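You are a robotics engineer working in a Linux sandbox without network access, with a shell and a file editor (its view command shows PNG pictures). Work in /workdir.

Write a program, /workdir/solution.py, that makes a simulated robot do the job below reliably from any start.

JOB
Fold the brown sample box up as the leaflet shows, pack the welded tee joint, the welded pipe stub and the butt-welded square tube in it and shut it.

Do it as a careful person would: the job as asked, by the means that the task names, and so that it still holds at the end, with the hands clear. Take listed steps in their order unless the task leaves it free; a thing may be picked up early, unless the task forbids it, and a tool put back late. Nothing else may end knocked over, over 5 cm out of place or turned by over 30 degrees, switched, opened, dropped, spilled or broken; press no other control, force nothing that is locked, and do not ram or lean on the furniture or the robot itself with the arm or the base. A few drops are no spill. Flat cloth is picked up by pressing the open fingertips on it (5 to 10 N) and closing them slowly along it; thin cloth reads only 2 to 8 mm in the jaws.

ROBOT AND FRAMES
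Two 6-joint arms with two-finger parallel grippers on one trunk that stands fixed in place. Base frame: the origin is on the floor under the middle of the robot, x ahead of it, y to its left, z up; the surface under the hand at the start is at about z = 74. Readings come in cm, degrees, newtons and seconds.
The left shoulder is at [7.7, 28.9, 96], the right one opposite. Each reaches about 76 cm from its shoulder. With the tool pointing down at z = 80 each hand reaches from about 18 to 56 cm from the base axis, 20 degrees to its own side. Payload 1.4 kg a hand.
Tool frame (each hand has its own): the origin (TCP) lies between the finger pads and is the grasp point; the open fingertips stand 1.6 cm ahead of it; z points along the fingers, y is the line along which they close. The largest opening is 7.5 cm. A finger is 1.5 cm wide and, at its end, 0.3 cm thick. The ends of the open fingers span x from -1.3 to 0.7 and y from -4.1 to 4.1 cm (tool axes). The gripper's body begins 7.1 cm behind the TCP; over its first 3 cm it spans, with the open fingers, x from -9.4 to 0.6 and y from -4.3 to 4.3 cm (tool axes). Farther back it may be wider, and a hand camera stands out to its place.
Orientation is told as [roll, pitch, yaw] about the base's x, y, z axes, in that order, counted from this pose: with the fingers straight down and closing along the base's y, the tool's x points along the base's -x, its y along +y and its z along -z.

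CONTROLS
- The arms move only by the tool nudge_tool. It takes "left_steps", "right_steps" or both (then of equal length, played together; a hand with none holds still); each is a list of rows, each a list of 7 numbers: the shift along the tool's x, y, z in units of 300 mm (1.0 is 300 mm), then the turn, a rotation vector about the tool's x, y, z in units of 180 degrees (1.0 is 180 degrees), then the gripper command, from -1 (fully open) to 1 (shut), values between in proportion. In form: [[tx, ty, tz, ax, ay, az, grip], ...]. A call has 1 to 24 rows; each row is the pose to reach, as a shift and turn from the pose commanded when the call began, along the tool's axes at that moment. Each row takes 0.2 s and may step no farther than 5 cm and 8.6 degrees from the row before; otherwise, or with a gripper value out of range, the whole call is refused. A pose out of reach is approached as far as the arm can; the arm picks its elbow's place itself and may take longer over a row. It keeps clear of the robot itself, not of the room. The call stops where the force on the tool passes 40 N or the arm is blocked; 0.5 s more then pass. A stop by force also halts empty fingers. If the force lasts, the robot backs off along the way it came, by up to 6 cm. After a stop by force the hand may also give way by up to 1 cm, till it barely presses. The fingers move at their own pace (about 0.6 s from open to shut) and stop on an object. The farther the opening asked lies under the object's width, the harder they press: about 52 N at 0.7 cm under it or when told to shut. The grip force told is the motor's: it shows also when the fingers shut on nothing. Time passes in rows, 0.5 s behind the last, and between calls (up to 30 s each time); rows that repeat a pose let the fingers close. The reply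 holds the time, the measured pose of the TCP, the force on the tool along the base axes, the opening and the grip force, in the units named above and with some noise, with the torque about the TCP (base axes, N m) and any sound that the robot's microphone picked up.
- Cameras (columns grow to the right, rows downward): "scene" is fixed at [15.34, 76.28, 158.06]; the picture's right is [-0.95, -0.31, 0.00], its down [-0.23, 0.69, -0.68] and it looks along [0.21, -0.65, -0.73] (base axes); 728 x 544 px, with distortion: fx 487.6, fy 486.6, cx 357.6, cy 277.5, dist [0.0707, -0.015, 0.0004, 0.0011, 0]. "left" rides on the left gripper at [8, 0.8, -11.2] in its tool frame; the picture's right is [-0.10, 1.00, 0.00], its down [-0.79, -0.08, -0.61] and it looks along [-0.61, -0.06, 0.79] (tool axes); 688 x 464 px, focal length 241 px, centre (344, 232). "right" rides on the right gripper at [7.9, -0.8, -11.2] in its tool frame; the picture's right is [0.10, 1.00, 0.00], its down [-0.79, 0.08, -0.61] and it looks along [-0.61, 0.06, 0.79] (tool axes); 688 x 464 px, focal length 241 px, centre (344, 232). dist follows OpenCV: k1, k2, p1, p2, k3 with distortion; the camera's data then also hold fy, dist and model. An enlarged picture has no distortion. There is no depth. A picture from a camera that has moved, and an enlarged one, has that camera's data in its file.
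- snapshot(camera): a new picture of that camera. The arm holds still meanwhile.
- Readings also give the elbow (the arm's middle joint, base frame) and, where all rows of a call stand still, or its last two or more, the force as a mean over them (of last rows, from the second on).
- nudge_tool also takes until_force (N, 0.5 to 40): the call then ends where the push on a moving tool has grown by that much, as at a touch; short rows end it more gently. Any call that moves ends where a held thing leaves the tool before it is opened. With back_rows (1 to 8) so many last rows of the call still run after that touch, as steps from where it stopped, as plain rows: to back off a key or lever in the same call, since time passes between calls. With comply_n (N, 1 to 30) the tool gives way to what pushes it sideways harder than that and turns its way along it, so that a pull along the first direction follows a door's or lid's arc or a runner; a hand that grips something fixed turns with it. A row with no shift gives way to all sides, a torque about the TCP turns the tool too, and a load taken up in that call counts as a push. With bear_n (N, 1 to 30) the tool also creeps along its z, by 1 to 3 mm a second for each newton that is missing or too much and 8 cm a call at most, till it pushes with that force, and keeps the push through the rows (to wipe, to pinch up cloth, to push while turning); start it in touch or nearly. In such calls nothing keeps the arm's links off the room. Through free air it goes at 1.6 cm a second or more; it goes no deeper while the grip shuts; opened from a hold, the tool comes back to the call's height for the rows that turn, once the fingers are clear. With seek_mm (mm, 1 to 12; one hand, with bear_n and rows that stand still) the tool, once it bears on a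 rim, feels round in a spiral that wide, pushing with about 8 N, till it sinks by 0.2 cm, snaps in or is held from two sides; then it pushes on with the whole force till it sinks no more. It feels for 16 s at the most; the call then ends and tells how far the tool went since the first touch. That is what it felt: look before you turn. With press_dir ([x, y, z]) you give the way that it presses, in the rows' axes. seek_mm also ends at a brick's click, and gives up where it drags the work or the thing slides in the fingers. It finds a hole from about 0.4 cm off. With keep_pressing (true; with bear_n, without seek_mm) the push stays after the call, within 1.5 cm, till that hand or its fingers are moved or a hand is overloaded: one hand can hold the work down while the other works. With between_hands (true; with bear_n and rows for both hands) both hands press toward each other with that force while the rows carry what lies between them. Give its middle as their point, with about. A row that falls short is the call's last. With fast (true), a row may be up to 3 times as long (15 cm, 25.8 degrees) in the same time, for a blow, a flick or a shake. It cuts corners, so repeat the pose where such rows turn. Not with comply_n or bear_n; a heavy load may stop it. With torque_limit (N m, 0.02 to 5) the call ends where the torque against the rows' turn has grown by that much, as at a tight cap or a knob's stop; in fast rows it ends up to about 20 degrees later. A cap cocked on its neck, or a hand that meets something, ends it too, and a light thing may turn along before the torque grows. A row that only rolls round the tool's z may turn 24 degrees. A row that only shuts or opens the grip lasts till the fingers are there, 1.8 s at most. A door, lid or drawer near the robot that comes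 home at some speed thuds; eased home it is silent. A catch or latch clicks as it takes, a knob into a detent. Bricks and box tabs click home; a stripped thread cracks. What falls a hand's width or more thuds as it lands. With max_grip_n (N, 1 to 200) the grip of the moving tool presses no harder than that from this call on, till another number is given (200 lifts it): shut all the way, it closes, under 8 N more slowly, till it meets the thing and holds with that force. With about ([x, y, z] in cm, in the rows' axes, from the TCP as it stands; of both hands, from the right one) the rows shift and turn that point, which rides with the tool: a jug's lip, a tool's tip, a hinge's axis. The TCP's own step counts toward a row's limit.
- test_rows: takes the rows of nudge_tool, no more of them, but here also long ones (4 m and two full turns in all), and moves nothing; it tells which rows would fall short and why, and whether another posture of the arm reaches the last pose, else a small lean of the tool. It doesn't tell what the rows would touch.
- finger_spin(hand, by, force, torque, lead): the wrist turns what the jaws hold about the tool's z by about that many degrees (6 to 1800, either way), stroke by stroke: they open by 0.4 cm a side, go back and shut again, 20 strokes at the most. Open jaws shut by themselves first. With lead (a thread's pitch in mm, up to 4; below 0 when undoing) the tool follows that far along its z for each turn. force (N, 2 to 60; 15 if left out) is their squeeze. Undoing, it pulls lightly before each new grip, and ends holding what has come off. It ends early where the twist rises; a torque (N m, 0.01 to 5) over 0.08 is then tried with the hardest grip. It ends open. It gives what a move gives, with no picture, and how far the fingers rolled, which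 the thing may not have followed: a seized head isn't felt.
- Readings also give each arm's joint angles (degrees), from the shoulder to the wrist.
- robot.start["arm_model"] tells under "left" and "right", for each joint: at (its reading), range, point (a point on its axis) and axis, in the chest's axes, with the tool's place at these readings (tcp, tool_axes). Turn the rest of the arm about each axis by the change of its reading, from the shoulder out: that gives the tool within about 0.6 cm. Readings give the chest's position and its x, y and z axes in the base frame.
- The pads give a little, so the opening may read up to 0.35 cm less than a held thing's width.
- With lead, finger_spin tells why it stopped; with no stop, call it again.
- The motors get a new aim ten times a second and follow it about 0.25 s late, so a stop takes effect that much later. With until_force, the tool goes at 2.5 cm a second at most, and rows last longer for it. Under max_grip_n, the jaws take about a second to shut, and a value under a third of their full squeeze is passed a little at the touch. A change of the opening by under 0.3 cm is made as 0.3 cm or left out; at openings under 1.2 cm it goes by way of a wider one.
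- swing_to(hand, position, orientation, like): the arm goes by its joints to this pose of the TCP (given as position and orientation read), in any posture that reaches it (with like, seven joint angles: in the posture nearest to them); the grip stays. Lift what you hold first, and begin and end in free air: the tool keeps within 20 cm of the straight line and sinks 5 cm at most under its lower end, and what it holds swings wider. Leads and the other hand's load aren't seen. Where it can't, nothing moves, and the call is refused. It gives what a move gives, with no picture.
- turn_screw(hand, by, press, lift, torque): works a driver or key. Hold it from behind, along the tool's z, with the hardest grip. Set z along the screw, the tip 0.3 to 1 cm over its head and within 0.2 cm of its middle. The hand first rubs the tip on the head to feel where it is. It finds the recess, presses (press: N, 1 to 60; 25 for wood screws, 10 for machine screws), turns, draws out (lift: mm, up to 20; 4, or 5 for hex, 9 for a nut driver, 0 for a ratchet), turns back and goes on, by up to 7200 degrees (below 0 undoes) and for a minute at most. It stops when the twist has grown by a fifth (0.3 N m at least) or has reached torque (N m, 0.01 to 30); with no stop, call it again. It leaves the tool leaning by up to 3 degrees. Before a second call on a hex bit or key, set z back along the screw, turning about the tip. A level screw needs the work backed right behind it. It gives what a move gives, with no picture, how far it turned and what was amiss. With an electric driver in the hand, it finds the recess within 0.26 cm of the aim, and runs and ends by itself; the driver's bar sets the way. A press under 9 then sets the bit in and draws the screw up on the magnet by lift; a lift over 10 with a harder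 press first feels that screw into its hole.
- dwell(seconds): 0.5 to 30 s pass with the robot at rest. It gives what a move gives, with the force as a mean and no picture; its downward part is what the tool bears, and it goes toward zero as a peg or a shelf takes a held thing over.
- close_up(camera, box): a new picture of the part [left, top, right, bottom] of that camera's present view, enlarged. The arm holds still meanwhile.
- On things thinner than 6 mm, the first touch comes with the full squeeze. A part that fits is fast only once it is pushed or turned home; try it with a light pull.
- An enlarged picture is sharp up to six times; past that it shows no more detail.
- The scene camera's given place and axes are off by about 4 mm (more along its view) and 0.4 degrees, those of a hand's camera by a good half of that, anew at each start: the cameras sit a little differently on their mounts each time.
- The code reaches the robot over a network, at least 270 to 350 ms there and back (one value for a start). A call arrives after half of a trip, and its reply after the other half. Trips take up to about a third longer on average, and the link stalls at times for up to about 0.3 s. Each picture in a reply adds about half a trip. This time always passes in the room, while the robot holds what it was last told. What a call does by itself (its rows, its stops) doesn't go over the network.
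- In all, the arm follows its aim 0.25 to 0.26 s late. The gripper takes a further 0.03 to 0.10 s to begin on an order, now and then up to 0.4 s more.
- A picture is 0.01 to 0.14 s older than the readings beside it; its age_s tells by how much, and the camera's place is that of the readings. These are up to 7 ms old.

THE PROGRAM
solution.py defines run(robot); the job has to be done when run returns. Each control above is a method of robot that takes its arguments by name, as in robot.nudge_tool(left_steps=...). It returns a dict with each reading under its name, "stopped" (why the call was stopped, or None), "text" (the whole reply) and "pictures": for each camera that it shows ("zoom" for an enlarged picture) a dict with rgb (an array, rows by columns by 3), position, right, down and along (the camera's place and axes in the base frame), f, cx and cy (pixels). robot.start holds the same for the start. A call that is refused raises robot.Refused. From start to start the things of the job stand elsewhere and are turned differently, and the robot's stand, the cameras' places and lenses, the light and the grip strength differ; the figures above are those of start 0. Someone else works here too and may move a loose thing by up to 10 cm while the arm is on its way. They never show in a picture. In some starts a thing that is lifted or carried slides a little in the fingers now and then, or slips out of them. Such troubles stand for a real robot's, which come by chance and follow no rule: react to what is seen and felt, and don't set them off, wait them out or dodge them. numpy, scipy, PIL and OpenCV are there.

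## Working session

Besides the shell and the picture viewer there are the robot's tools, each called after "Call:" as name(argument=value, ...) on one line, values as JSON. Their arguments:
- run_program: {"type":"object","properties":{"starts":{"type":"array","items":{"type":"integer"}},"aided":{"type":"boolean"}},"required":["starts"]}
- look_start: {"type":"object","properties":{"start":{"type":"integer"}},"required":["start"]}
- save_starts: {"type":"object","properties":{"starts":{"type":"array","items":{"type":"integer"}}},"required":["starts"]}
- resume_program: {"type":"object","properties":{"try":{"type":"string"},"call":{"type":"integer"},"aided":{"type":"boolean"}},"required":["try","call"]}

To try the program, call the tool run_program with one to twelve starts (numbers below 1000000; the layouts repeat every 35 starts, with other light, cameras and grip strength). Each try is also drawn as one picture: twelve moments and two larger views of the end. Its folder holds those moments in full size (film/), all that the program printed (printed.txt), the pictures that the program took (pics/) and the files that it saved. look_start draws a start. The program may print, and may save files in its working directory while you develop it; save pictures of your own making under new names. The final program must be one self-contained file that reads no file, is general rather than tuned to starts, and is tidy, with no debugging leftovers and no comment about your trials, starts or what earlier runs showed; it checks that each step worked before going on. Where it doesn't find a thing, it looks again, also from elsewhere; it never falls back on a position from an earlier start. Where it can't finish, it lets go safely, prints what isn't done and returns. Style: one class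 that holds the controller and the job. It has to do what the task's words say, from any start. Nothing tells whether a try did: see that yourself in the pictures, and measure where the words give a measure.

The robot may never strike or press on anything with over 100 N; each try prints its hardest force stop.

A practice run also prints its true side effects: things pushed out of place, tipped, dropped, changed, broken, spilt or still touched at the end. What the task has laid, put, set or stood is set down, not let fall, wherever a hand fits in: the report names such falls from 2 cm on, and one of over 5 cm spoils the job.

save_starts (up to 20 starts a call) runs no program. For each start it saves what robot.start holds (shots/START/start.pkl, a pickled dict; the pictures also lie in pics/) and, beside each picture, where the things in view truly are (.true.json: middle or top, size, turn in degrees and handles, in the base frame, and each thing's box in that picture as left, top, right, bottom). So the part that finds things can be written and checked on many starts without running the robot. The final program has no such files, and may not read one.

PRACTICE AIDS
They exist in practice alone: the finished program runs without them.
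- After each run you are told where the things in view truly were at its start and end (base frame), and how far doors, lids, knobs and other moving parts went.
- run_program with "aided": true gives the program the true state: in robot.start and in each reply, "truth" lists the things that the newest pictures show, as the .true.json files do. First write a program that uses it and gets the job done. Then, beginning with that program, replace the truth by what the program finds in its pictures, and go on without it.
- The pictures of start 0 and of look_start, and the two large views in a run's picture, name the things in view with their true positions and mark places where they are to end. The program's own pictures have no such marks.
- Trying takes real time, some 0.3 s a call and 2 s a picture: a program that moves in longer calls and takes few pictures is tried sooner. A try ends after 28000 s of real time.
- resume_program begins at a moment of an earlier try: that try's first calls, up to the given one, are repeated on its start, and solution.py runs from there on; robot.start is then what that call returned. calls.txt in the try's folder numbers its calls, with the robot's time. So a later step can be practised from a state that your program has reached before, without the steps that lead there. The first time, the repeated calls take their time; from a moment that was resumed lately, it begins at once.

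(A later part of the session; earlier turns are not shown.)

```bash
cd /workdir && cat src/b_arm.py && cat dev/harness.py
```

```text
    # ------------------------------------------------------------------ kinematics

    @staticmethod
    def joints_for(hand, p, R):
        """Joint angles for tool poses, and how much reach is to spare."""
        s = SIGN[hand]
        x, y, z = np.moveaxis(p - R @ vec(4.4, 0, 16.63) - vec(6, 30 * s, 96), -1, 0)
        azimuth = atan2(y, x)
        ahead = cos(azimuth)[..., None] * R[..., 0, :] + sin(azimuth)[..., None] * R[..., 1, :]
        aside = cos(azimuth)[..., None] * R[..., 1, :] - sin(azimuth)[..., None] * R[..., 0, :]
        pitch = atan2(ahead[..., 2], -R[..., 2, 2])
        sideways = atan2(aside[..., 2], np.hypot(ahead[..., 2], R[..., 2, 2]))
        out, up = np.hypot(x, y) - 2 - 7.4 * sin(pitch), z + 7.4 * cos(pitch)
        span = np.hypot(out, up)
        bend = np.degrees(np.arccos(np.clip(
            (span ** 2 - UPPER_ARM ** 2 - FOREARM ** 2) / (2 * UPPER_ARM * FOREARM), -1, .99)))
        shoulder = atan2(out, up) - atan2(FOREARM * sin(bend), UPPER_ARM + FOREARM * cos(bend))
        elbow = bend + atan2(6, 24.5)
        raised = cos(pitch) * R[..., 2, 0] - sin(pitch) * ahead[..., 0]
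        roll = atan2(-cos(sideways) * aside[..., 0] - sin(sideways) * raised,
                     -cos(pitch) * ahead[..., 0] - sin(pitch) * R[..., 2, 0])
        q = np.stack([-s * azimuth, shoulder, elbow, 180 - pitch - shoulder - elbow,
                      90 + s * sideways, s * roll], -1)
        return q, UPPER_ARM + FOREARM - span

    @staticmethod
    def pose_for(hand, q):
        """Tool position and axes at these joint angles, with the joints' axes and places."""
        s = SIGN[hand]
        heading = rot(Z, -s * q[0])
        foot = vec(6, 30 * s, 96)
        shoulder = foot + 2 * heading[:, 0]
        elbow = shoulder + heading @ rot(Y, q[1]) @ (UPPER_ARM * Z)
        knuckle = elbow + heading @ rot(Y, q[1] + q[2] - 90) @ vec(24.5, 0, 6)
        link = heading @ rot(Y, q[1] + q[2] + q[3] - 180)
        wrist = knuckle - 7.4 * link[:, 2]
        R = link @ rot(X, s * (q[4] - 90)) @ rot(Z, s * q[5]) @ DOWN
        axes = np.array([-s * Z, *[heading[:, 1]] * 3, s * link[:, 0], -s * R[:, 2]])
        places = np.array([foot, shoulder, elbow, knuckle, wrist, wrist])
        return wrist + 4.4 * R[:, 0] + 16.63 * R[:, 2], R, axes, places

    def reading(self, hand):
        angles = self.reply[f'{hand}_orientation']
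        return (np.array(self.reply[f'{hand}_position']),
                Rotation.from_euler('xyz', angles, degrees=True).as_matrix() @ DOWN)

    def truly(self, hand, p, R, state=None):
        """Where the tool really is when it reads p and R."""
        errors = (self.state if state is None else state)[ARM[hand]]
        p, R, axes, places = self.pose_for(hand, self.joints_for(hand, p, R)[0] + errors[:6])
        return p + errors[6:9], R, axes, places + errors[6:9]

    def tool(self, hand):
        return self.truly(hand, *self.reading(hand))[:2]

    def point(self, hand, at=TIP):
        p, R = self.tool(hand)
        return p + R @ at

    def width(self, hand):
        return self.reply[f'{hand}_gripper_width']

    def aim(self, hand, point, R, at=TIP, push=None):
        """The command that puts the tool's point `at` on `point`, pushing with force `push`."""
        errors = self.state[ARM[hand]]
        q, spare = self.joints_for(hand, point - R @ at - errors[6:9], R)
        if spare < -2:
            raise Trouble(f'the {hand} hand cannot reach {point.round()}')
        if push is not None:
            _, _, axes, places = self.pose_for(hand, q)
            torques = np.cross(axes, (point - errors[6:9] - places) / 100) @ push
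            lead = np.degrees(torques / JOINT_STIFFNESS)
            offset = np.linalg.norm(self.pose_for(hand, q + lead)[0] - self.pose_for(hand, q)[0])
            q = q + lead * min(1, 9.2 / max(offset, 1))
        return self.in_range(hand, q - errors[:6])

    def in_range(self, hand, q):
        """The command for these joint angles, as far as the joints go."""
        return self.pose_for(hand, np.clip(q, *JOINT_RANGE.T))[:2]

    def shifted(self, hand, shift):
        """The command that comes nearest to moving the hand by `shift` from where it is."""
        p, R = self.reading(hand)
        return self.in_range(hand, self.joints_for(hand, p + shift, R)[0])

    def ease(self, hand, points, R, parts):
        """Room (degrees; a cm counts four) that the arm has with its fingertips at these poses."""
        errors = self.state[ARM[hand]]
        p = points - R @ PAD
        q, spare = self.joints_for(hand, p - errors[6:9], R)
        q = q - errors[:6]
        joints = np.minimum(q - JOINT_RANGE[:, 0], JOINT_RANGE[:, 1] - q).min(-1)
        balls = p[..., None, :] + HULL[:, :3] @ np.swapaxes(R, -1, -2)
        pressing = points[..., 2:] < TABLE + 1
        room = self.clearance(balls, parts, berth=3 * pressing) - HULL[:, 3]
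        bench = balls[..., 2:, 2] - HULL[2:, 3] - TABLE
        footing = np.where(pressing, balls[..., :2, 0] - self.bench_edge - 1.5, 9)
        return np.min([joints, 8 * spare, 4 * room.min(-1), 4 * bench.min(-1), 6 * footing.min(-1)], 0)

    @staticmethod
    def beside(part, points):
        """Distance of points from a sample, seen from above."""
        local = (points[..., :2] - part.centre) @ rot(Z, part.yaw)[:2, :2]
        return np.linalg.norm(np.maximum(abs(local) - SAMPLES[part.kind][0][-1, :2], 0), axis=-1)

    def clearance(self, points, parts=None, berth=0):
        """Distance from the robot's own platform, the wall, what stands on the bench and loose samples."""
        x, y, z = np.moveaxis(points, -1, 0)
        platform = np.hypot(np.maximum(x - 15, 0), np.maximum(abs(z - 89) - 3, 0)) - berth
        standing = map_coordinates(self.room, [x - PLAN_CORNER[0], y - PLAN_CORNER[1]], order=1, mode='nearest')
        lying = [np.maximum(self.beside(part, points) - .5, z - TABLE - 2)
                 for part in (self.parts.values() if parts is None else parts)]
        return np.min([platform, y - self.bench_end, standing + .2 * (z - TABLE), *lying], 0)

    def body(self, hand, p, R, width):
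        """Balls (x, y, z, radius) that cover the hand, then the arm."""
        balls = [(x, side * (width / 2 + (1.6 - z) * .12), z, r) for side in (-1, 1)
                 for z, xs, r in ((1., (-.3,), .5), (-.2, (-1.2, 0), .6),
                                  (-1.6, (-2.3, -1.2, -.1), .75), (-3.1, (-3.4, -1.8, -.2), .9),
                                  (-4.7, (-4.7, -2.5, -.3), 1.05),
                                  (-6.3, (-8.3, -6.3, -4.3, -2.3, -.3), 1.2)) for x in xs]
        balls += [(x, y, -8.6, 1.5) for x in (-8, -4.4, -.8) for y in (-3, 0, 3)]
        balls += [(-4.4, 0, z, 3.3) for z in (-11, -14, -17)] + [(-8.8, 0, -11, 2)]
        balls += [(x, 0, -12, .9) for x in (0, 2, 4, 6)] + [(8.6, 0, -12, 2.4)]
        balls = np.array(balls)
        p, R, axes, (_, shoulder, elbow, knuckle, wrist, _) = self.truly(hand, p, R)
        balls[:, :3] = balls[:, :3] @ R.T + p
        out = SIGN[hand] * axes[4]
        ahead = rot(axes[1], atan2(6, 24.5)) @ unit(knuckle - elbow)
        arm = [(*(wrist + 6 * out), 4.4), (*(.6 * knuckle + .4 * wrist + 4.5 * out), 4.)]
        arm += [(*(knuckle - back * ahead), 4.2) for back in (0, 6, 12, 18, 24.5)]
        arm += [(*(shoulder + (elbow - shoulder) * t), 4.5) for t in (1, .8, .55, .3)]
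        return np.vstack([balls, arm])

    @staticmethod
    def gap(a, b):
        return (np.linalg.norm(a[:, None, :3] - b[None, :, :3], axis=2)
                - a[:, None, 3] - b[None, :, 3]).min()

    # ------------------------------------------------------------------ motion

    def call(self, name, **arguments):
        reply = getattr(self.robot, name)(**arguments)
        if 'left_position' in reply:
            self.reply = reply
            self.clicks += str(reply.get('heard')).count('click')
        return reply

    def rows(self, hand, way, step, turn):
        """Cut a way of (position, axes[, opening]) commands into short rows."""
        rows = []
        (p0, R0), w0 = self.command[hand], self.jaws[hand]
        for p, R, *opening in way:
            w = opening[0] if opening else w0
            spin = rotvec(R0.T @ R)
            n = max(1, int(np.ceil(max(np.linalg.norm(p - p0) / step,
                                       np.linalg.norm(spin) / turn) - 1e-6)))
            rows += [(p0 + (p - p0) * t, R0 @ rot(spin, t), w0 + (w - w0) * t)
                     for t in np.arange(1, n + 1) / n]
            p0, R0, w0 = p, R, w
        return rows

    def move(self, ways, step=3., turn=7., hold=0, **options):
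        """Play one way for each hand named. Returns why it was stopped, or None."""
        rows = {h: self.rows(h, way, step, turn) for h, way in ways.items()}
        n = max(map(len, rows.values())) + hold
        rows = {h: r + r[-1:] * (n - len(r)) for h, r in rows.items()}
        for first in range(0, n, 24):
            arguments = dict(options)
            for h in rows:
                p0, R0 = self.command[h]
                arguments[f'{h}_steps'] = [
                    [*(R0.T @ (p - p0) / 30).tolist(), *(rotvec(R0.T @ R) / 180).tolist(),
                     float(np.clip(1 - 2 * w / OPEN, -1, 1))]
                    for p, R, w in rows[h][first:first + 24]]
            reply = self.call('nudge_tool', **arguments)
            for h in rows:
                *self.command[h], self.jaws[h] = rows[h][first:first + 24][-1]
            if self.load and self.width(self.load[0]) < .2:
                raise Trouble(f'the {self.load[1]} slipped from the fingers')
            stopped = reply['stopped'] or ('out of reach' if 'out of reach' in reply['text'] else None)
            if stopped:
                rest = {h: [self.command[h]] for h in HANDS}
                self.command = {h: self.reading(h) for h in HANDS}
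                if 'held thing left' not in stopped:
                    return stopped
                row = first + int(stopped.split('row ')[1].split()[0]) - 1
                rest.update({h: r[row:] for h, r in rows.items()})
                return self.move(rest, max(step, 3), max(turn, 7), **options)
        return None

    def set_jaws(self, hand, width, hold=3, **options):
        return self.move({hand: [(*self.command[hand], width)]}, hold=hold, **options)

    def parked(self, hand):
        return np.linalg.norm(self.command[hand][0] - self.pose_for(hand, PARKED[hand])[0]) < 3

    def park(self, hand):
        if not self.parked(hand):
            self.travel(hand, self.pose_for(hand, PARKED[hand])[:2], OPEN)

    def route(self, hand, goal, detour, floor):
        """Commands that rise, pass over the box and the samples with even joint moves, and come down."""
        tops = [self.rim()] + [SAMPLES['square tube'][0] @ rot(Z, part.yaw).T + vec(*part.centre, TABLE)
                               for part in self.parts.values()]
        tops = np.vstack(tops)

        def rise(pose):
            balls = self.body(hand, *pose, OPEN)[:-6]
            near = np.linalg.norm(balls[:, None, :2] - tops[:, :2], axis=2) < balls[:, 3:] + 5
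            below = np.maximum(np.where(near, tops[:, 2], 0).max(1) + 2.8, TABLE + floor)
            return max(0, (below + balls[:, 3] - balls[:, 2]).max() + 2 * bool(self.load))

        def joints(pose, lift):
            q = self.joints_for(hand, pose[0] + lift * Z, pose[1])[0]
            return np.clip(q, JOINT_RANGE[:, 0] + 2, JOINT_RANGE[:, 1] - 2)

        a, b = (joints(pose, rise(pose)) for pose in (self.command[hand], goal))
        span = (abs(b - a) + 3 * np.abs(detour)) * [1.4, 1, 1, 1, 1, 1]
        poses = [self.pose_for(hand, a + (b - a) * t + np.multiply(detour, sin(180 * t)))[:2]
                 for t in np.linspace(0, 1, 2 + int(span.max() / 7))]
        lifts = maximum_filter([rise(pose) for pose in poses], 3)
        return [self.pose_for(hand, joints(pose, lift))[:2] for pose, lift in zip(poses, lifts)] + [goal]

    def travel(self, hand, goal, width=None, floor=6):
        """Go to the command `goal` by the route that keeps clearest of the other arm and the room."""
        other = self.body(OTHER[hand], *self.reading(OTHER[hand]), self.width(OTHER[hand]))
        routes = []
        for out, back in ((0, 0), (0, 15), (20, 0), (20, 15), (-15, 15), (35, 25)):
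            route = self.route(hand, goal, (-out, -back, back, 0, 0, 0), floor)
            bodies = [self.body(hand, *pose, OPEN) for pose in route[1:-2]]
            gaps = [min(self.gap(b, other) - 1, (self.clearance(b[:-4, :3]) - b[:-4, 3]).min()) for b in bodies]
            routes.append((np.square(np.minimum(np.array(gaps) - 1, 0)).sum() + len(routes), route))
            if routes[-1][0] < len(routes) + 1:
                break
        first, *rest = min(routes, key=lambda route: route[0])[1]
        width = self.jaws[hand] if width is None else width
        if self.move({hand: [first] + [(*pose, width) for pose in rest]}, step=4.5, turn=8.4, hold=1):
            raise Trouble(f'the {hand} arm was stopped on its way')
        if self.astray(hand):
            self.call('dwell', seconds=.5)
        if self.astray(hand):
            self.note('resync', hand)
            self.command[hand] = self.reading(hand)
            self.move({hand: [goal]}, hold=1)

    def astray(self, hand):
        """Whether a free hand is off its command, which a stop leaves only roughly known."""
        (p, R), (meant_p, meant_R) = self.reading(hand), self.command[hand]
        return np.linalg.norm(p - meant_p) > .7 or np.linalg.norm(rotvec(R.T @ meant_R)) > 1.4

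    def settle(self, hand, goal):
        """Take out what the soft joints leave between the command and the reading."""
        p, R = self.reading(hand)
        command = self.command[hand]
        self.move({hand: [(command[0] + goal[0] - p, goal[1] @ R.T @ command[1])]}, hold=1)

import sys,pickle,os,time,json; sys.path.insert(0,'/workdir/dev')
import runpy; runpy.run_path('/workdir/dev/build.py')
from job import *
import job
np.set_printoptions(precision=2,suppress=True,linewidth=200)
SHORT={n:''.join(w[0] for w in n.split()).upper() for n in NAMES}
VERBOSE,FIX=False,True
DRY=bool(os.environ.get('DRY'))
class Dev(BoxPacker):
    def __init__(s,robot,resume=None):
        s.n=0; s.T={}; s.k=0; s.log=[]
        if resume:
            run,name=resume
            if not os.path.exists(f'/workdir/runs/{run}/mark_{name}.pkl'):
                V,d=pickle.load(open(f'/workdir/runs/{run}/view_{name:03d}.pkl','rb')); s.__dict__.update(d); s.edges=s.edge_samples(); s.reply=s.reply|{'pictures':{}}
                s.scene={**pickle.load(open(f"/workdir/shots/{int(run.split('start')[1])%35}/start.pkl",'rb'))['pictures']['scene'],'name':'scene'} if 'scene' not in d else d['scene']
                BoxPacker.track(s,[s.view(v['name'],v) for v in V])
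            else: s.__dict__.update(pickle.load(open(f'/workdir/runs/{run}/mark_{name}.pkl','rb')))
            s.packed=dict(s.packed); s.tried=getattr(s,'tried',Counter()); s.confused=False; s.robot=robot; s.log=[]; s.clicks=getattr(s,'clicks',0); s.edges=s.edge_samples()
            if DRY: robot.resume(s)
        else: super().__init__(robot)
        s.take(robot.start)
    def take(s,r):
        for t in r.get('truth') or []: s.T[t['name'].replace('brown sample box ','')]=t
    def mark(s,name):
        print('MARK',name,'call',s.n,'t',s.reply['t'])
        if DRY: return
        pickle.dump({k:v for k,v in s.__dict__.items() if k not in('robot','log')}|{'reply':s.reply|{'pictures':{}}},open(f'mark_{s.n}.pkl','wb'))
    def call(s,name,**k):
        if s.n>s.cap and not DRY: raise TimeoutError
        s.n+=1; r=super().call(name,**k); s.take(r)
        if r.get('stopped'): print('STOPPED',s.n,r['stopped'][:70])
        for l in r.get('text','').split('\n'):
            if l and not l.startswith(('t:','left_','right_','chest','left joints','right joints','taken','stop')) and 'its own' not in l: print('NOTE',s.n,l[:200])
        return r
    def move(s,ways,step=3.,turn=7.,hold=0,**k):
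        P={h:s.rows(h,w,step,turn) for h,w in ways.items()}; n=max(map(len,P.values()))
        cur={h:(P[h]+P[h][-1:]*n)[:n] if h in P else [(*s.command[h],s.jaws[h])]*n for h in HANDS}
        B={h:[s.body(h,*x) for x in cur[h][::2]+cur[h][-1:]] for h in HANDS}
        g=min(s.gap(a,b) for a,b in zip(*B.values())); m=min(s.freedom(h,p,R) for h in P for p,R,_ in P[h])
        pl=min((np.linalg.norm(np.maximum(0,np.maximum(vec(-15,-43,86)-b[:-9,:3],b[:-9,:3]-vec(15,43,92))),axis=1)-b[:-9,3]).min() for h in P for b in B[h])
        if g<.5 or m<1 or pl<1: print(f'WARN call {s.n+1} gap {g:.1f} joint {m:.0f} plat {pl:.1f}')
        return super().move(ways,step,turn,hold,**k)
    def aim(s,hand,point,R,at=TIP,push=None): return super().aim(hand,point,R,at,None if DRY else push)
    def freedom(s,hand,p,R):
        q,spare=s.joints_for(hand,p,R); return min((q-JOINT_RANGE[:,0]).min(),(JOINT_RANGE[:,1]-q).min(),8*spare)
    def truth(s):
        b=s.T.get('brown sample box')
        if not b: return ''
        return ' '.join(f"{SHORT[n]}={s.T[n]['now']:.0f}" for n in NAMES[1:] if n in s.T and abs(s.T[n]['now'])>=1.5 and (s.show is None or SHORT[n] in s.show))+f" |{b['centre'][0]},{b['centre'][1]},{b['yaw']:.0f}"+(f" tilt {b['tilt']} z{b['centre'][2]}" if b['tilt'] else '')
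    def est(s): return ' '.join(f"{SHORT[n]}={s.angle(n):.0f}" for n in NAMES[1:] if abs(s.angle(n))>=1.5)+' |%.1f,%.1f,%.1f'%tuple(s.state[BOX])
    def note(s,tag,hand=None,*more):
        if DRY and not tag.startswith('cho'): return
        o=f"w{s.width(hand):.2f} g{s.reply[hand+'_gripper_force']:.0f} F{np.round(s.reply[hand+'_force']).astype(int)}" if hand else ''
        if hand and s.tips:
            p,R=s.tool(hand); B,t=(x[0] for x in s.frames())
            o+=' tips '+' '.join(str(np.round((p+R@(PAD+Y*k*s.width(hand)/2)-t)@B+[0,0,.15],1)) for k in(-1,1))+' z'+str(np.round(R[:,2]@B,2))
        print(f'[{s.n}] {tag}',o,*[np.round(m,2) if not isinstance(m,str) else m for m in more],*(() if tag.startswith('cho') else ('T:',s.truth())))
    def overlay(s,view,tag=''):
        cam=s.camera(view); im=view['rgb'].copy(); e,px,_,_,on=s.visible_edges(cam,s.frames(),s.edges)
        for p,o in zip(px,on): cv2.circle(im,(int(p[0]),int(p[1])),1,(255,0,0) if o else (0,255,0),-1)
        cv2.putText(im,tag,(4,18),0,.6,(255,255,0),2); return im[...,::-1]
    def errors(s):
        b=s.T.get('brown sample box')
        if not b or not hasattr(s,'gauge'): return np.zeros(3),{}
        d=s.state[BOX]-s.gauge-np.r_[b['centre'][:2],b['yaw']]; d[2]=wrap(d[2])
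        return d,{n:s.angle(n)-s.T[n]['now'] for n in NAMES[1:] if n in s.T}
    def track(s,views):
        if DRY: return [100]*len(views)
        pickle.dump(([{k:x for k,x in v.items() if k not in('light','tone')} for v in views],{k:v for k,v in s.__dict__.items() if k not in('robot','log','scene')}|{'scene':s.scene|{'rgb':np.zeros(s.scene['rgb'].shape[:2]+(0,))},'reply':s.reply|{'pictures':0}}),open(f'view_{s.n:03d}.pkl','wb'))
        t=time.process_time(); m=super().track(views); t=time.process_time()-t; d,e=s.errors()
        cv2.imwrite(f'ov_{s.n:03d}.png',np.hstack([cv2.resize(i,(i.shape[1]*464//i.shape[0],464)) for i in (s.overlay(v,f'{s.n}') for v in views)]))
        bad=abs(d[:2]).max()>.9 or abs(d[2])>2.5 or any(abs(x)>9 for x in e.values())
        if bad or VERBOSE: print(f'[{s.n}] look {list(map(int,m))}',np.round(d,1),*[f'{SHORT[n]}{x:+.0f}' for n,x in e.items() if abs(x)>2.5],'BAD'*int(bad))
        if bad and FIX: s.cheat()
        return m
    def peek(s,hand):
        if s.peeking and not DRY: s.call('snapshot',camera=hand)
    cap=700; peeking=False; show=None; tips=False
    def cheat(s,box=True,spread=2.):
        "take angles (and a rough box pose) from the truth"
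        if DRY: return
        for n in NAMES[1:]:
            if n in s.T: s.expect(CREASE[n],spread if abs(s.T[n]['now'])>1 else .3,s.T[n]['now'])
        b=s.T['brown sample box']
        if box: s.expect(BOX,[.4,.4,1],np.r_[b['centre'][:2],b['yaw']]+s.gauge)
    def find_blank(s,V):
        if DRY: s.V0=V
        ok=super().find_blank(V); b=s.T.get('brown sample box')
        if b: s.gauge=(s.state[BOX]-np.r_[b['centre'][:2],b['yaw']])*[1,1,0]
        return ok
    def moved(s,by,creases=None):
        if DRY:
            s.clicks=2
            creases={n:((88 if a>60 and n.split()[-1] in('side','ear','wing','lid') else a),.1) for n,(a,_) in (creases or {}).items()}
            if s.task=='shut the lid' and 'lid flap' in creases: creases['lid']=(92,.1)
        super().moved(by,creases)
    def find_samples(s,view):
        if not DRY: return super().find_samples(view)
        if not hasattr(s,'world'): s.world={k:SimpleNamespace(kind=k,centre=np.array(t['centre'][:2]),yaw=t['yaw'],match=.9) for k in SAMPLES for n,t in s.T.items() if k in n}
        return [{j:SimpleNamespace(**{**p.__dict__,'kind':j,'match':.9*(j==k)}) for j in SAMPLES} for k,p in s.world.items()]
    def put_down(s,hand,kind,p,R):
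        if DRY: s.world[kind]=SimpleNamespace(kind=kind,centre=p[:2],yaw=atan2(R[1,0],R[0,0]),match=.9)
        super().put_down(hand,kind,p,R)
        s.note('placed',None,kind,'seen' if kind in s.parts or kind in s.packed else 'NOT SEEN',*[str(t['centre'])+str(t['tilt']) for n,t in s.T.items() if kind in n])
    def map_bench(s,V):
        if DRY: V=s.V0
        super().map_bench(V)
    def go(s,first=0,last=99):
        import traceback
        if not DRY: job.ATTEMPTS=4
        if first==0: s.get_bearings()
        for st in list(s.steps_of_job())[first:last+1]:
            try: st()
            except (Trouble,s.robot.Refused) as t:
                print('NOT DONE',s.task,t); s.withdraw()
                if DRY: return
            except TimeoutError: print('OUT OF CALLS'); return
            except Exception:
                print('CRASH',s.task,traceback.format_exc()); s.withdraw()
        s.withdraw(); s.show=None; s.call('snapshot',camera='scene'); s.note('END')
class Mock:
    class Refused(Exception): pass
    def __init__(s,n):
        s.start=pickle.load(open(f'/workdir/shots/{n%35}/start.pkl','rb')); T={}
        for c in ['scene','left','right']:
            for t in json.load(open(f'/workdir/shots/{n%35}/pics/000_{c}.true.json'))['things']: T[t['name']]=t
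        s.start['truth']=list(T.values()); s.r=dict(s.start); s.r['text']=''
        s.c={h:(np.array(s.start[h+'_position']),Rotation.from_euler('xyz',s.start[h+'_orientation'],degrees=True).as_matrix()@DOWN) for h in HANDS}
    def resume(s,b):
        s.c=dict(b.command); s.start=dict(s.start,truth=[]); s.r={**b.reply,'truth':[],'text':'','stopped':None,'pictures':s.r['pictures']}
    def nudge_tool(s,**k):
        for h in HANDS:
            if h+'_steps' in k:
                r=np.array(k[h+'_steps'][-1]); p,R=s.c[h]; s.c[h]=(p+R@r[:3]*30,R@rot(r[3:6]*180)); s.r[h+'_gripper_width']=max(.25,3.75*(1-r[6]))
                s.r[h+'_position']=list(s.c[h][0]); s.r[h+'_orientation']=list(Rotation.from_matrix(s.c[h][1]@DOWN).as_euler('xyz',degrees=True))
        return dict(s.r)
    def snapshot(s,camera): return dict(s.r)
    def close_up(s,camera,box): return {**s.r,'pictures':{**s.r['pictures'],'zoom':s.r['pictures'][camera]}}
    def dwell(s,seconds): return dict(s.r)
```

```bash
cd /workdir && for r in 099_start70 099_start75 099_start88 099_start102 101_start36 101_start41 101_start47 101_start63; do echo == $r; awk '/MARK fold the sides up/{exit} /top w|over w|swung|pressed|chose/' runs/$r/printed.txt | cut -c1-130; grep -m1 -A0 "held w" runs/$r/printed.txt | cut -c1-150; done; grep -n "def look" -A28 src/*.py | cut -d- -f3- | head -60
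```

```text
== 099_start70
[9] hover w7.50 g0 F[0 0 0] square tube (180, 0, 0) [-0.08  0.33] 0.0 0.93 T:  |45.0,12.1,19
[23] hover w7.50 g0 F[1 0 0] pipe stub (90, 0, 0) [-0.04  0.12] 0.0 0.93 T:  |45.0,12.1,19
[35] chose  left ('left side', 5, 1, 120) None 6.34
[65] top w0.40 g5 F[-2  0  3] T: LS=114 |46.7,12.6,20
[70] swung  T: LS=62 |46.0,12.4,19
[77] over w1.24 g7 F[-2 -2 20] T: LS=142 LFE=-12 LBE=-12 |46.0,12.4,19
[80] pressed  T: LS=84 |46.0,12.4,19
[86] over w1.68 g5 F[-1  0 19] T: LS=159 LFE=-71 LBE=-71 |46.2,12.5,19
[89] pressed  T: LS=95 LFE=-39 LBE=-39 |46.2,12.5,19
[100] chose  left ('right side', 0, -1, 143) None 8.81
[128] top w0.20 g52 F[0 0 5] T: LS=87 LFE=-39 LBE=-39 RS=141 RFE=-11 RBE=-11 |38.9,12.1,26
[133] swung  T: LS=87 LFE=-39 LBE=-39 RS=84 |38.9,12.0,26
[282] held w0.00 g40 F[ 0  1 18] T: WT=4 LS=87 LFE=-39 LBE=-32 RS=84 RBE=93 |40.6,13.4,7
== 099_start75
[15] hover w7.50 g0 F[-1  0  1] pipe stub (90, 0, 0) [-0.31 -0.04] 0.0 0.94 T:  |48.1,9.2,30
[27] chose  left ('left side', 5, 1, 120) None 4.88
[57] top w0.20 g55 F[-2  0  1] T: LS=115 RS=2 |50.1,10.2,30 tilt 2 z74.8
[62] swung  T: LS=62 |48.4,9.8,30
[69] over w1.26 g6 F[-4 -2 20] T: LS=137 LFE=-5 LBE=-5 |48.4,9.8,30
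[72] pressed  T: LS=81 |48.5,9.9,30
[79] over w1.72 g6 F[-3 -2 20] T: LS=150 LFE=-34 LBE=-34 |48.6,9.9,30
[82] pressed  T: LS=89 LFE=-16 LBE=-17 |48.7,10.0,30
[93] chose  left ('right side', 5, -1, 143) None 8.2
[112] top w0.32 g9 F[0 0 4] T: LS=87 LFE=-16 LBE=-16 RS=139 RFE=-6 RBE=-6 |43.5,12.3,34
[117] swung  T: LS=87 LFE=-16 LBE=-16 RS=83 |43.4,12.3,34
[235] held w0.00 g43 F[-1 -1 19] T: WT=6 LS=90 LFE=90 LBE=80 RS=90 RFE=90 RBE=95 |38.5,4.0,-3
== 099_start88
[8] hover w7.51 g0 F[-2 -2  0] tee joint (180, 0, 0) [-0.09  0.41] 1.8 0.96 T:  |53.2,20.3,18
[22] hover w7.49 g0 F[0 1 0] pipe stub (120, 22, 0) [ 0.24 -0.15] 0.0 0.84 T:  |53.2,20.3,18
[48] chose  left ('right side', -5, 1, 143) None 7.87
[86] top w0.29 g12 F[-1  0  5] T: RS=140 RFE=-9 RBE=-9 |45.1,21.1,13
[91] swung  T: RS=84 |45.2,21.1,14
[103] chose  left ('left side', 0, 1, 120) None 4.15
[122] top w0.23 g20 F[-1  0  3] T: LS=118 RS=83 |49.8,21.8,35
[127] swung  T: LS=64 RS=83 |49.8,21.8,35
[134] over w1.39 g6 F[-2 -2 19] T: LS=140 LFE=-8 LBE=-8 RS=83 |49.8,21.8,35
[137] pressed  T: LS=83 RS=83 |49.8,21.8,35
[144] over w1.76 g4 F[-6  0 19] T: LS=156 LFE=-63 LBE=-63 RS=83 |49.9,22.0,36
[147] pressed  T: LS=93 LFE=-31 LBE=-32 RS=83 |50.0,22.0,36
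[305] held w0.00 g35 F[-1  0 17] T: WT=2 IW=2 LS=88 LFE=88 LBE=-18 RS=82 RFE=85 |40.5,7.3,0
== 099_start102
[9] hover w7.50 g0 F[0 0 1] pipe stub (90, 0, 0) [-0.05  0.14] -0.0 0.89 T:  |47.2,19.4,-173
[21] chose  left ('right side', 0, 1, 120) None 6.54
[42] top w0.20 g51 F[0 0 3] T: RS=118 |48.5,19.4,-173
[47] swung  T: RS=63 |47.7,19.6,-173
[54] over w1.32 g6 F[-3  1 19] T: RS=140 RFE=-9 RBE=-9 |47.8,19.5,-173
[57] pressed  T: RS=84 |47.8,19.5,-173
[68] chose  left ('left side', 0, 1, 143) None 8.83
[97] top w0.26 g19 F[-1  0  4] T: LS=141 LFE=-10 LBE=-11 RS=83 |43.3,19.2,-178
[102] swung  T: LS=84 RS=83 |43.2,19.2,-178
[187] held w0.00 g39 F[-2 -1 11] T: WT=3 LS=85 LFE=90 LBE=88 RS=84 RFE=90 RBE=94 |42.0,22.0,167
== 101_start36
[7] chose  left ('right side', 5, -1, 143) None 8.5
[36] top w0.22 g60 F[0 1 5] T: RS=141 RFE=-11 RBE=-11 |32.4,-0.4,7
[41] swung  T: RS=84 |32.7,-0.6,7
[52] chose  left ('left side', 0, 1, 120) None 7.08
[71] top w0.24 g18 F[-3  0  2] T: LS=118 RS=84 |41.5,6.2,15
[76] swung  T: LS=64 RS=84 |41.6,6.2,15
[83] over w1.32 g6 F[-2  0 19] T: LS=140 LFE=-8 LBE=-8 RS=84 |41.6,6.2,15
[86] pressed  T: LS=83 RS=84 |41.6,6.3,15
[199] held w0.00 g46 F[ 2  0 19] T: WT=4 LS=84 LFE=90 LBE=92 RS=85 RFE=90 RBE=91 |37.6,7.4,-9
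== 101_start41
[9] hover w7.50 g0 F[-2 -1  0] square tube (180, 22, 15) [0.04 0.47] 1.2 0.87 T:  |48.2,16.5,-1
[47] chose  left ('right side', 0, 1, 143) None 8.25
[76] top w0.19 g57 F[-3  0  6] T: RS=143 RFE=-14 RBE=-14 |42.3,18.2,-3
[81] swung  T: RS=85 |42.4,18.1,-3
[93] chose  left ('left side', 0, 1, 120) None 3.15
[121] top w0.29 g12 F[-1  0  1] T: LS=116 RS=84 |51.2,25.7,36
[126] swung  T: LS=63 RS=84 |49.9,25.0,36
[133] over w1.28 g7 F[-3 -1 20] T: LS=137 LFE=-4 LBE=-4 RS=84 |50.2,25.3,36
[136] pressed  T: LS=81 RS=84 |50.2,25.3,36
[142] over w1.38 g6 F[-3 -2 19] T: LS=145 LFE=-20 LBE=-20 RS=84 |50.2,25.3,36
[145] pressed  T: LS=86 LFE=-8 LBE=-8 RS=84 |50.2,25.3,36
[265] held w0.00 g44 F[-1  1 18] T: WT=3 LS=87 LFE=90 LBE=83 RS=86 RFE=90 RBE=91 |41.3,7.0,-6
== 101_start47
[11] hover w7.50 g0 F[-1 -2  0] tee joint (0, 0, 0) [-7.31 -2.13] 2.4 0.97 T:  |40.8,12.8,-10
[13] hover w7.50 g0 F[ 1  0 -1] tee joint (0, 0, 0) [-0.04 -0.08] 0.0 0.92 T:  |40.8,12.8,-10
[27] hover w7.50 g0 F[1 0 0] square tube (180, 32, 0) [-0.86 -0.21] -2.4 0.89 T:  |40.8,12.8,-10
[39] chose  left ('right side', 0, 1, 143) None 8.29
[60] top w0.26 g14 F[1 1 4] T: RS=140 RFE=-9 RBE=-9 |40.7,12.9,-10
[65] swung  T: RS=84 |40.6,12.9,-10
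[65] chose  left ('left side', 0, 1, 120) None 6.98
[94] top w0.22 g58 F[-2 -1  2] T: LS=118 RS=83 |41.6,12.6,-10
[99] swung  T: LS=64 RS=83 |41.3,12.9,-10
[106] over w1.34 g6 F[-5  1 18] T: LS=138 LFE=-8 LBE=-8 RS=83 |41.4,12.9,-10
[109] pressed  T: LS=82 RS=83 |41.5,12.9,-10
[224] held w0.00 g39 F[ 1  0 19] T: WT=4 LS=82 LFE=90 LBE=93 RS=87 RFE=90 RBE=92 |40.8,15.4,-15
== 101_start63
[9] hover w7.50 g0 F[5 3 0] pipe stub (180, 22, 0) [0.03 0.46] -0.0 0.85 T:  |46.1,21.1,-14
[29] hover w7.47 g0 F[-10  -1   0] square tube (180, 32, -30) [1.31 0.81] 0.0 0.82 T:  |46.1,21.1,-14
[37] hover w7.47 g0 F[1 0 0] square tube (180, 32, -30) [1.18 0.84] 0.0 0.82 T:  |46.1,21.1,-14
[63] chose  left ('right side', 0, -1, 143) None 8.26
[109] top w0.33 g7 F[-1  0  5] T: RS=139 RFE=-6 RBE=-6 |42.7,21.9,-16
[114] swung  T: RS=80 |42.7,21.9,-16
[127] chose  left ('left side', 0, -1, 120) None 6.68
[147] top w0.21 g55 F[-2  0  4] T: LS=119 RS=82 |47.4,24.2,-28
[152] swung  T: LS=64 RS=82 |47.4,24.2,-27
[159] over w1.38 g6 F[-1  2 19] T: LS=137 LFE=-5 LBE=-5 RS=82 |47.4,24.2,-27
[162] pressed  T: LS=81 RS=82 |47.5,24.2,-27
[259] held w0.00 g36 F[ 2 -1 17] T: WT=3 LS=81 LFE=90 LBE=93 RS=85 RFE=90 RBE=93 |39.3,12.9,-6
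src/d_find.py:128:    def look(self, hand):
        """See where the box and its flaps are, and where the hand is beside them."""
        self.covariance[ARM[hand][:9], ARM[hand][:9]] += np.square([.05] * 3 + [.2] * 3 + [.08] * 3)
        views = [self.close_up(self.corners()), self.snapshot(hand)]
        before = self.state.copy(), self.covariance.copy()
        if sum(self.track(views)) < 50:
            self.state, self.covariance = (part.copy() for part in before)
            views = [self.snapshot('scene'), views[1]]
            self.search(views, 45)
            if sum(self.track(views)) < 50:
                self.state, self.covariance = before
                raise Trouble('the box is not seen')


    def approach(self, hand, goal, width=None, floor=6):
        """Travel to a command near the box and look again before touching it."""
        self.travel(hand, goal, width, floor)
        before = self.state[BOX]
        self.look(hand)
        if np.linalg.norm((self.state[BOX] - before) * [1, 1, .3]) > 3:
            raise Trouble('the box is not where it was')
```

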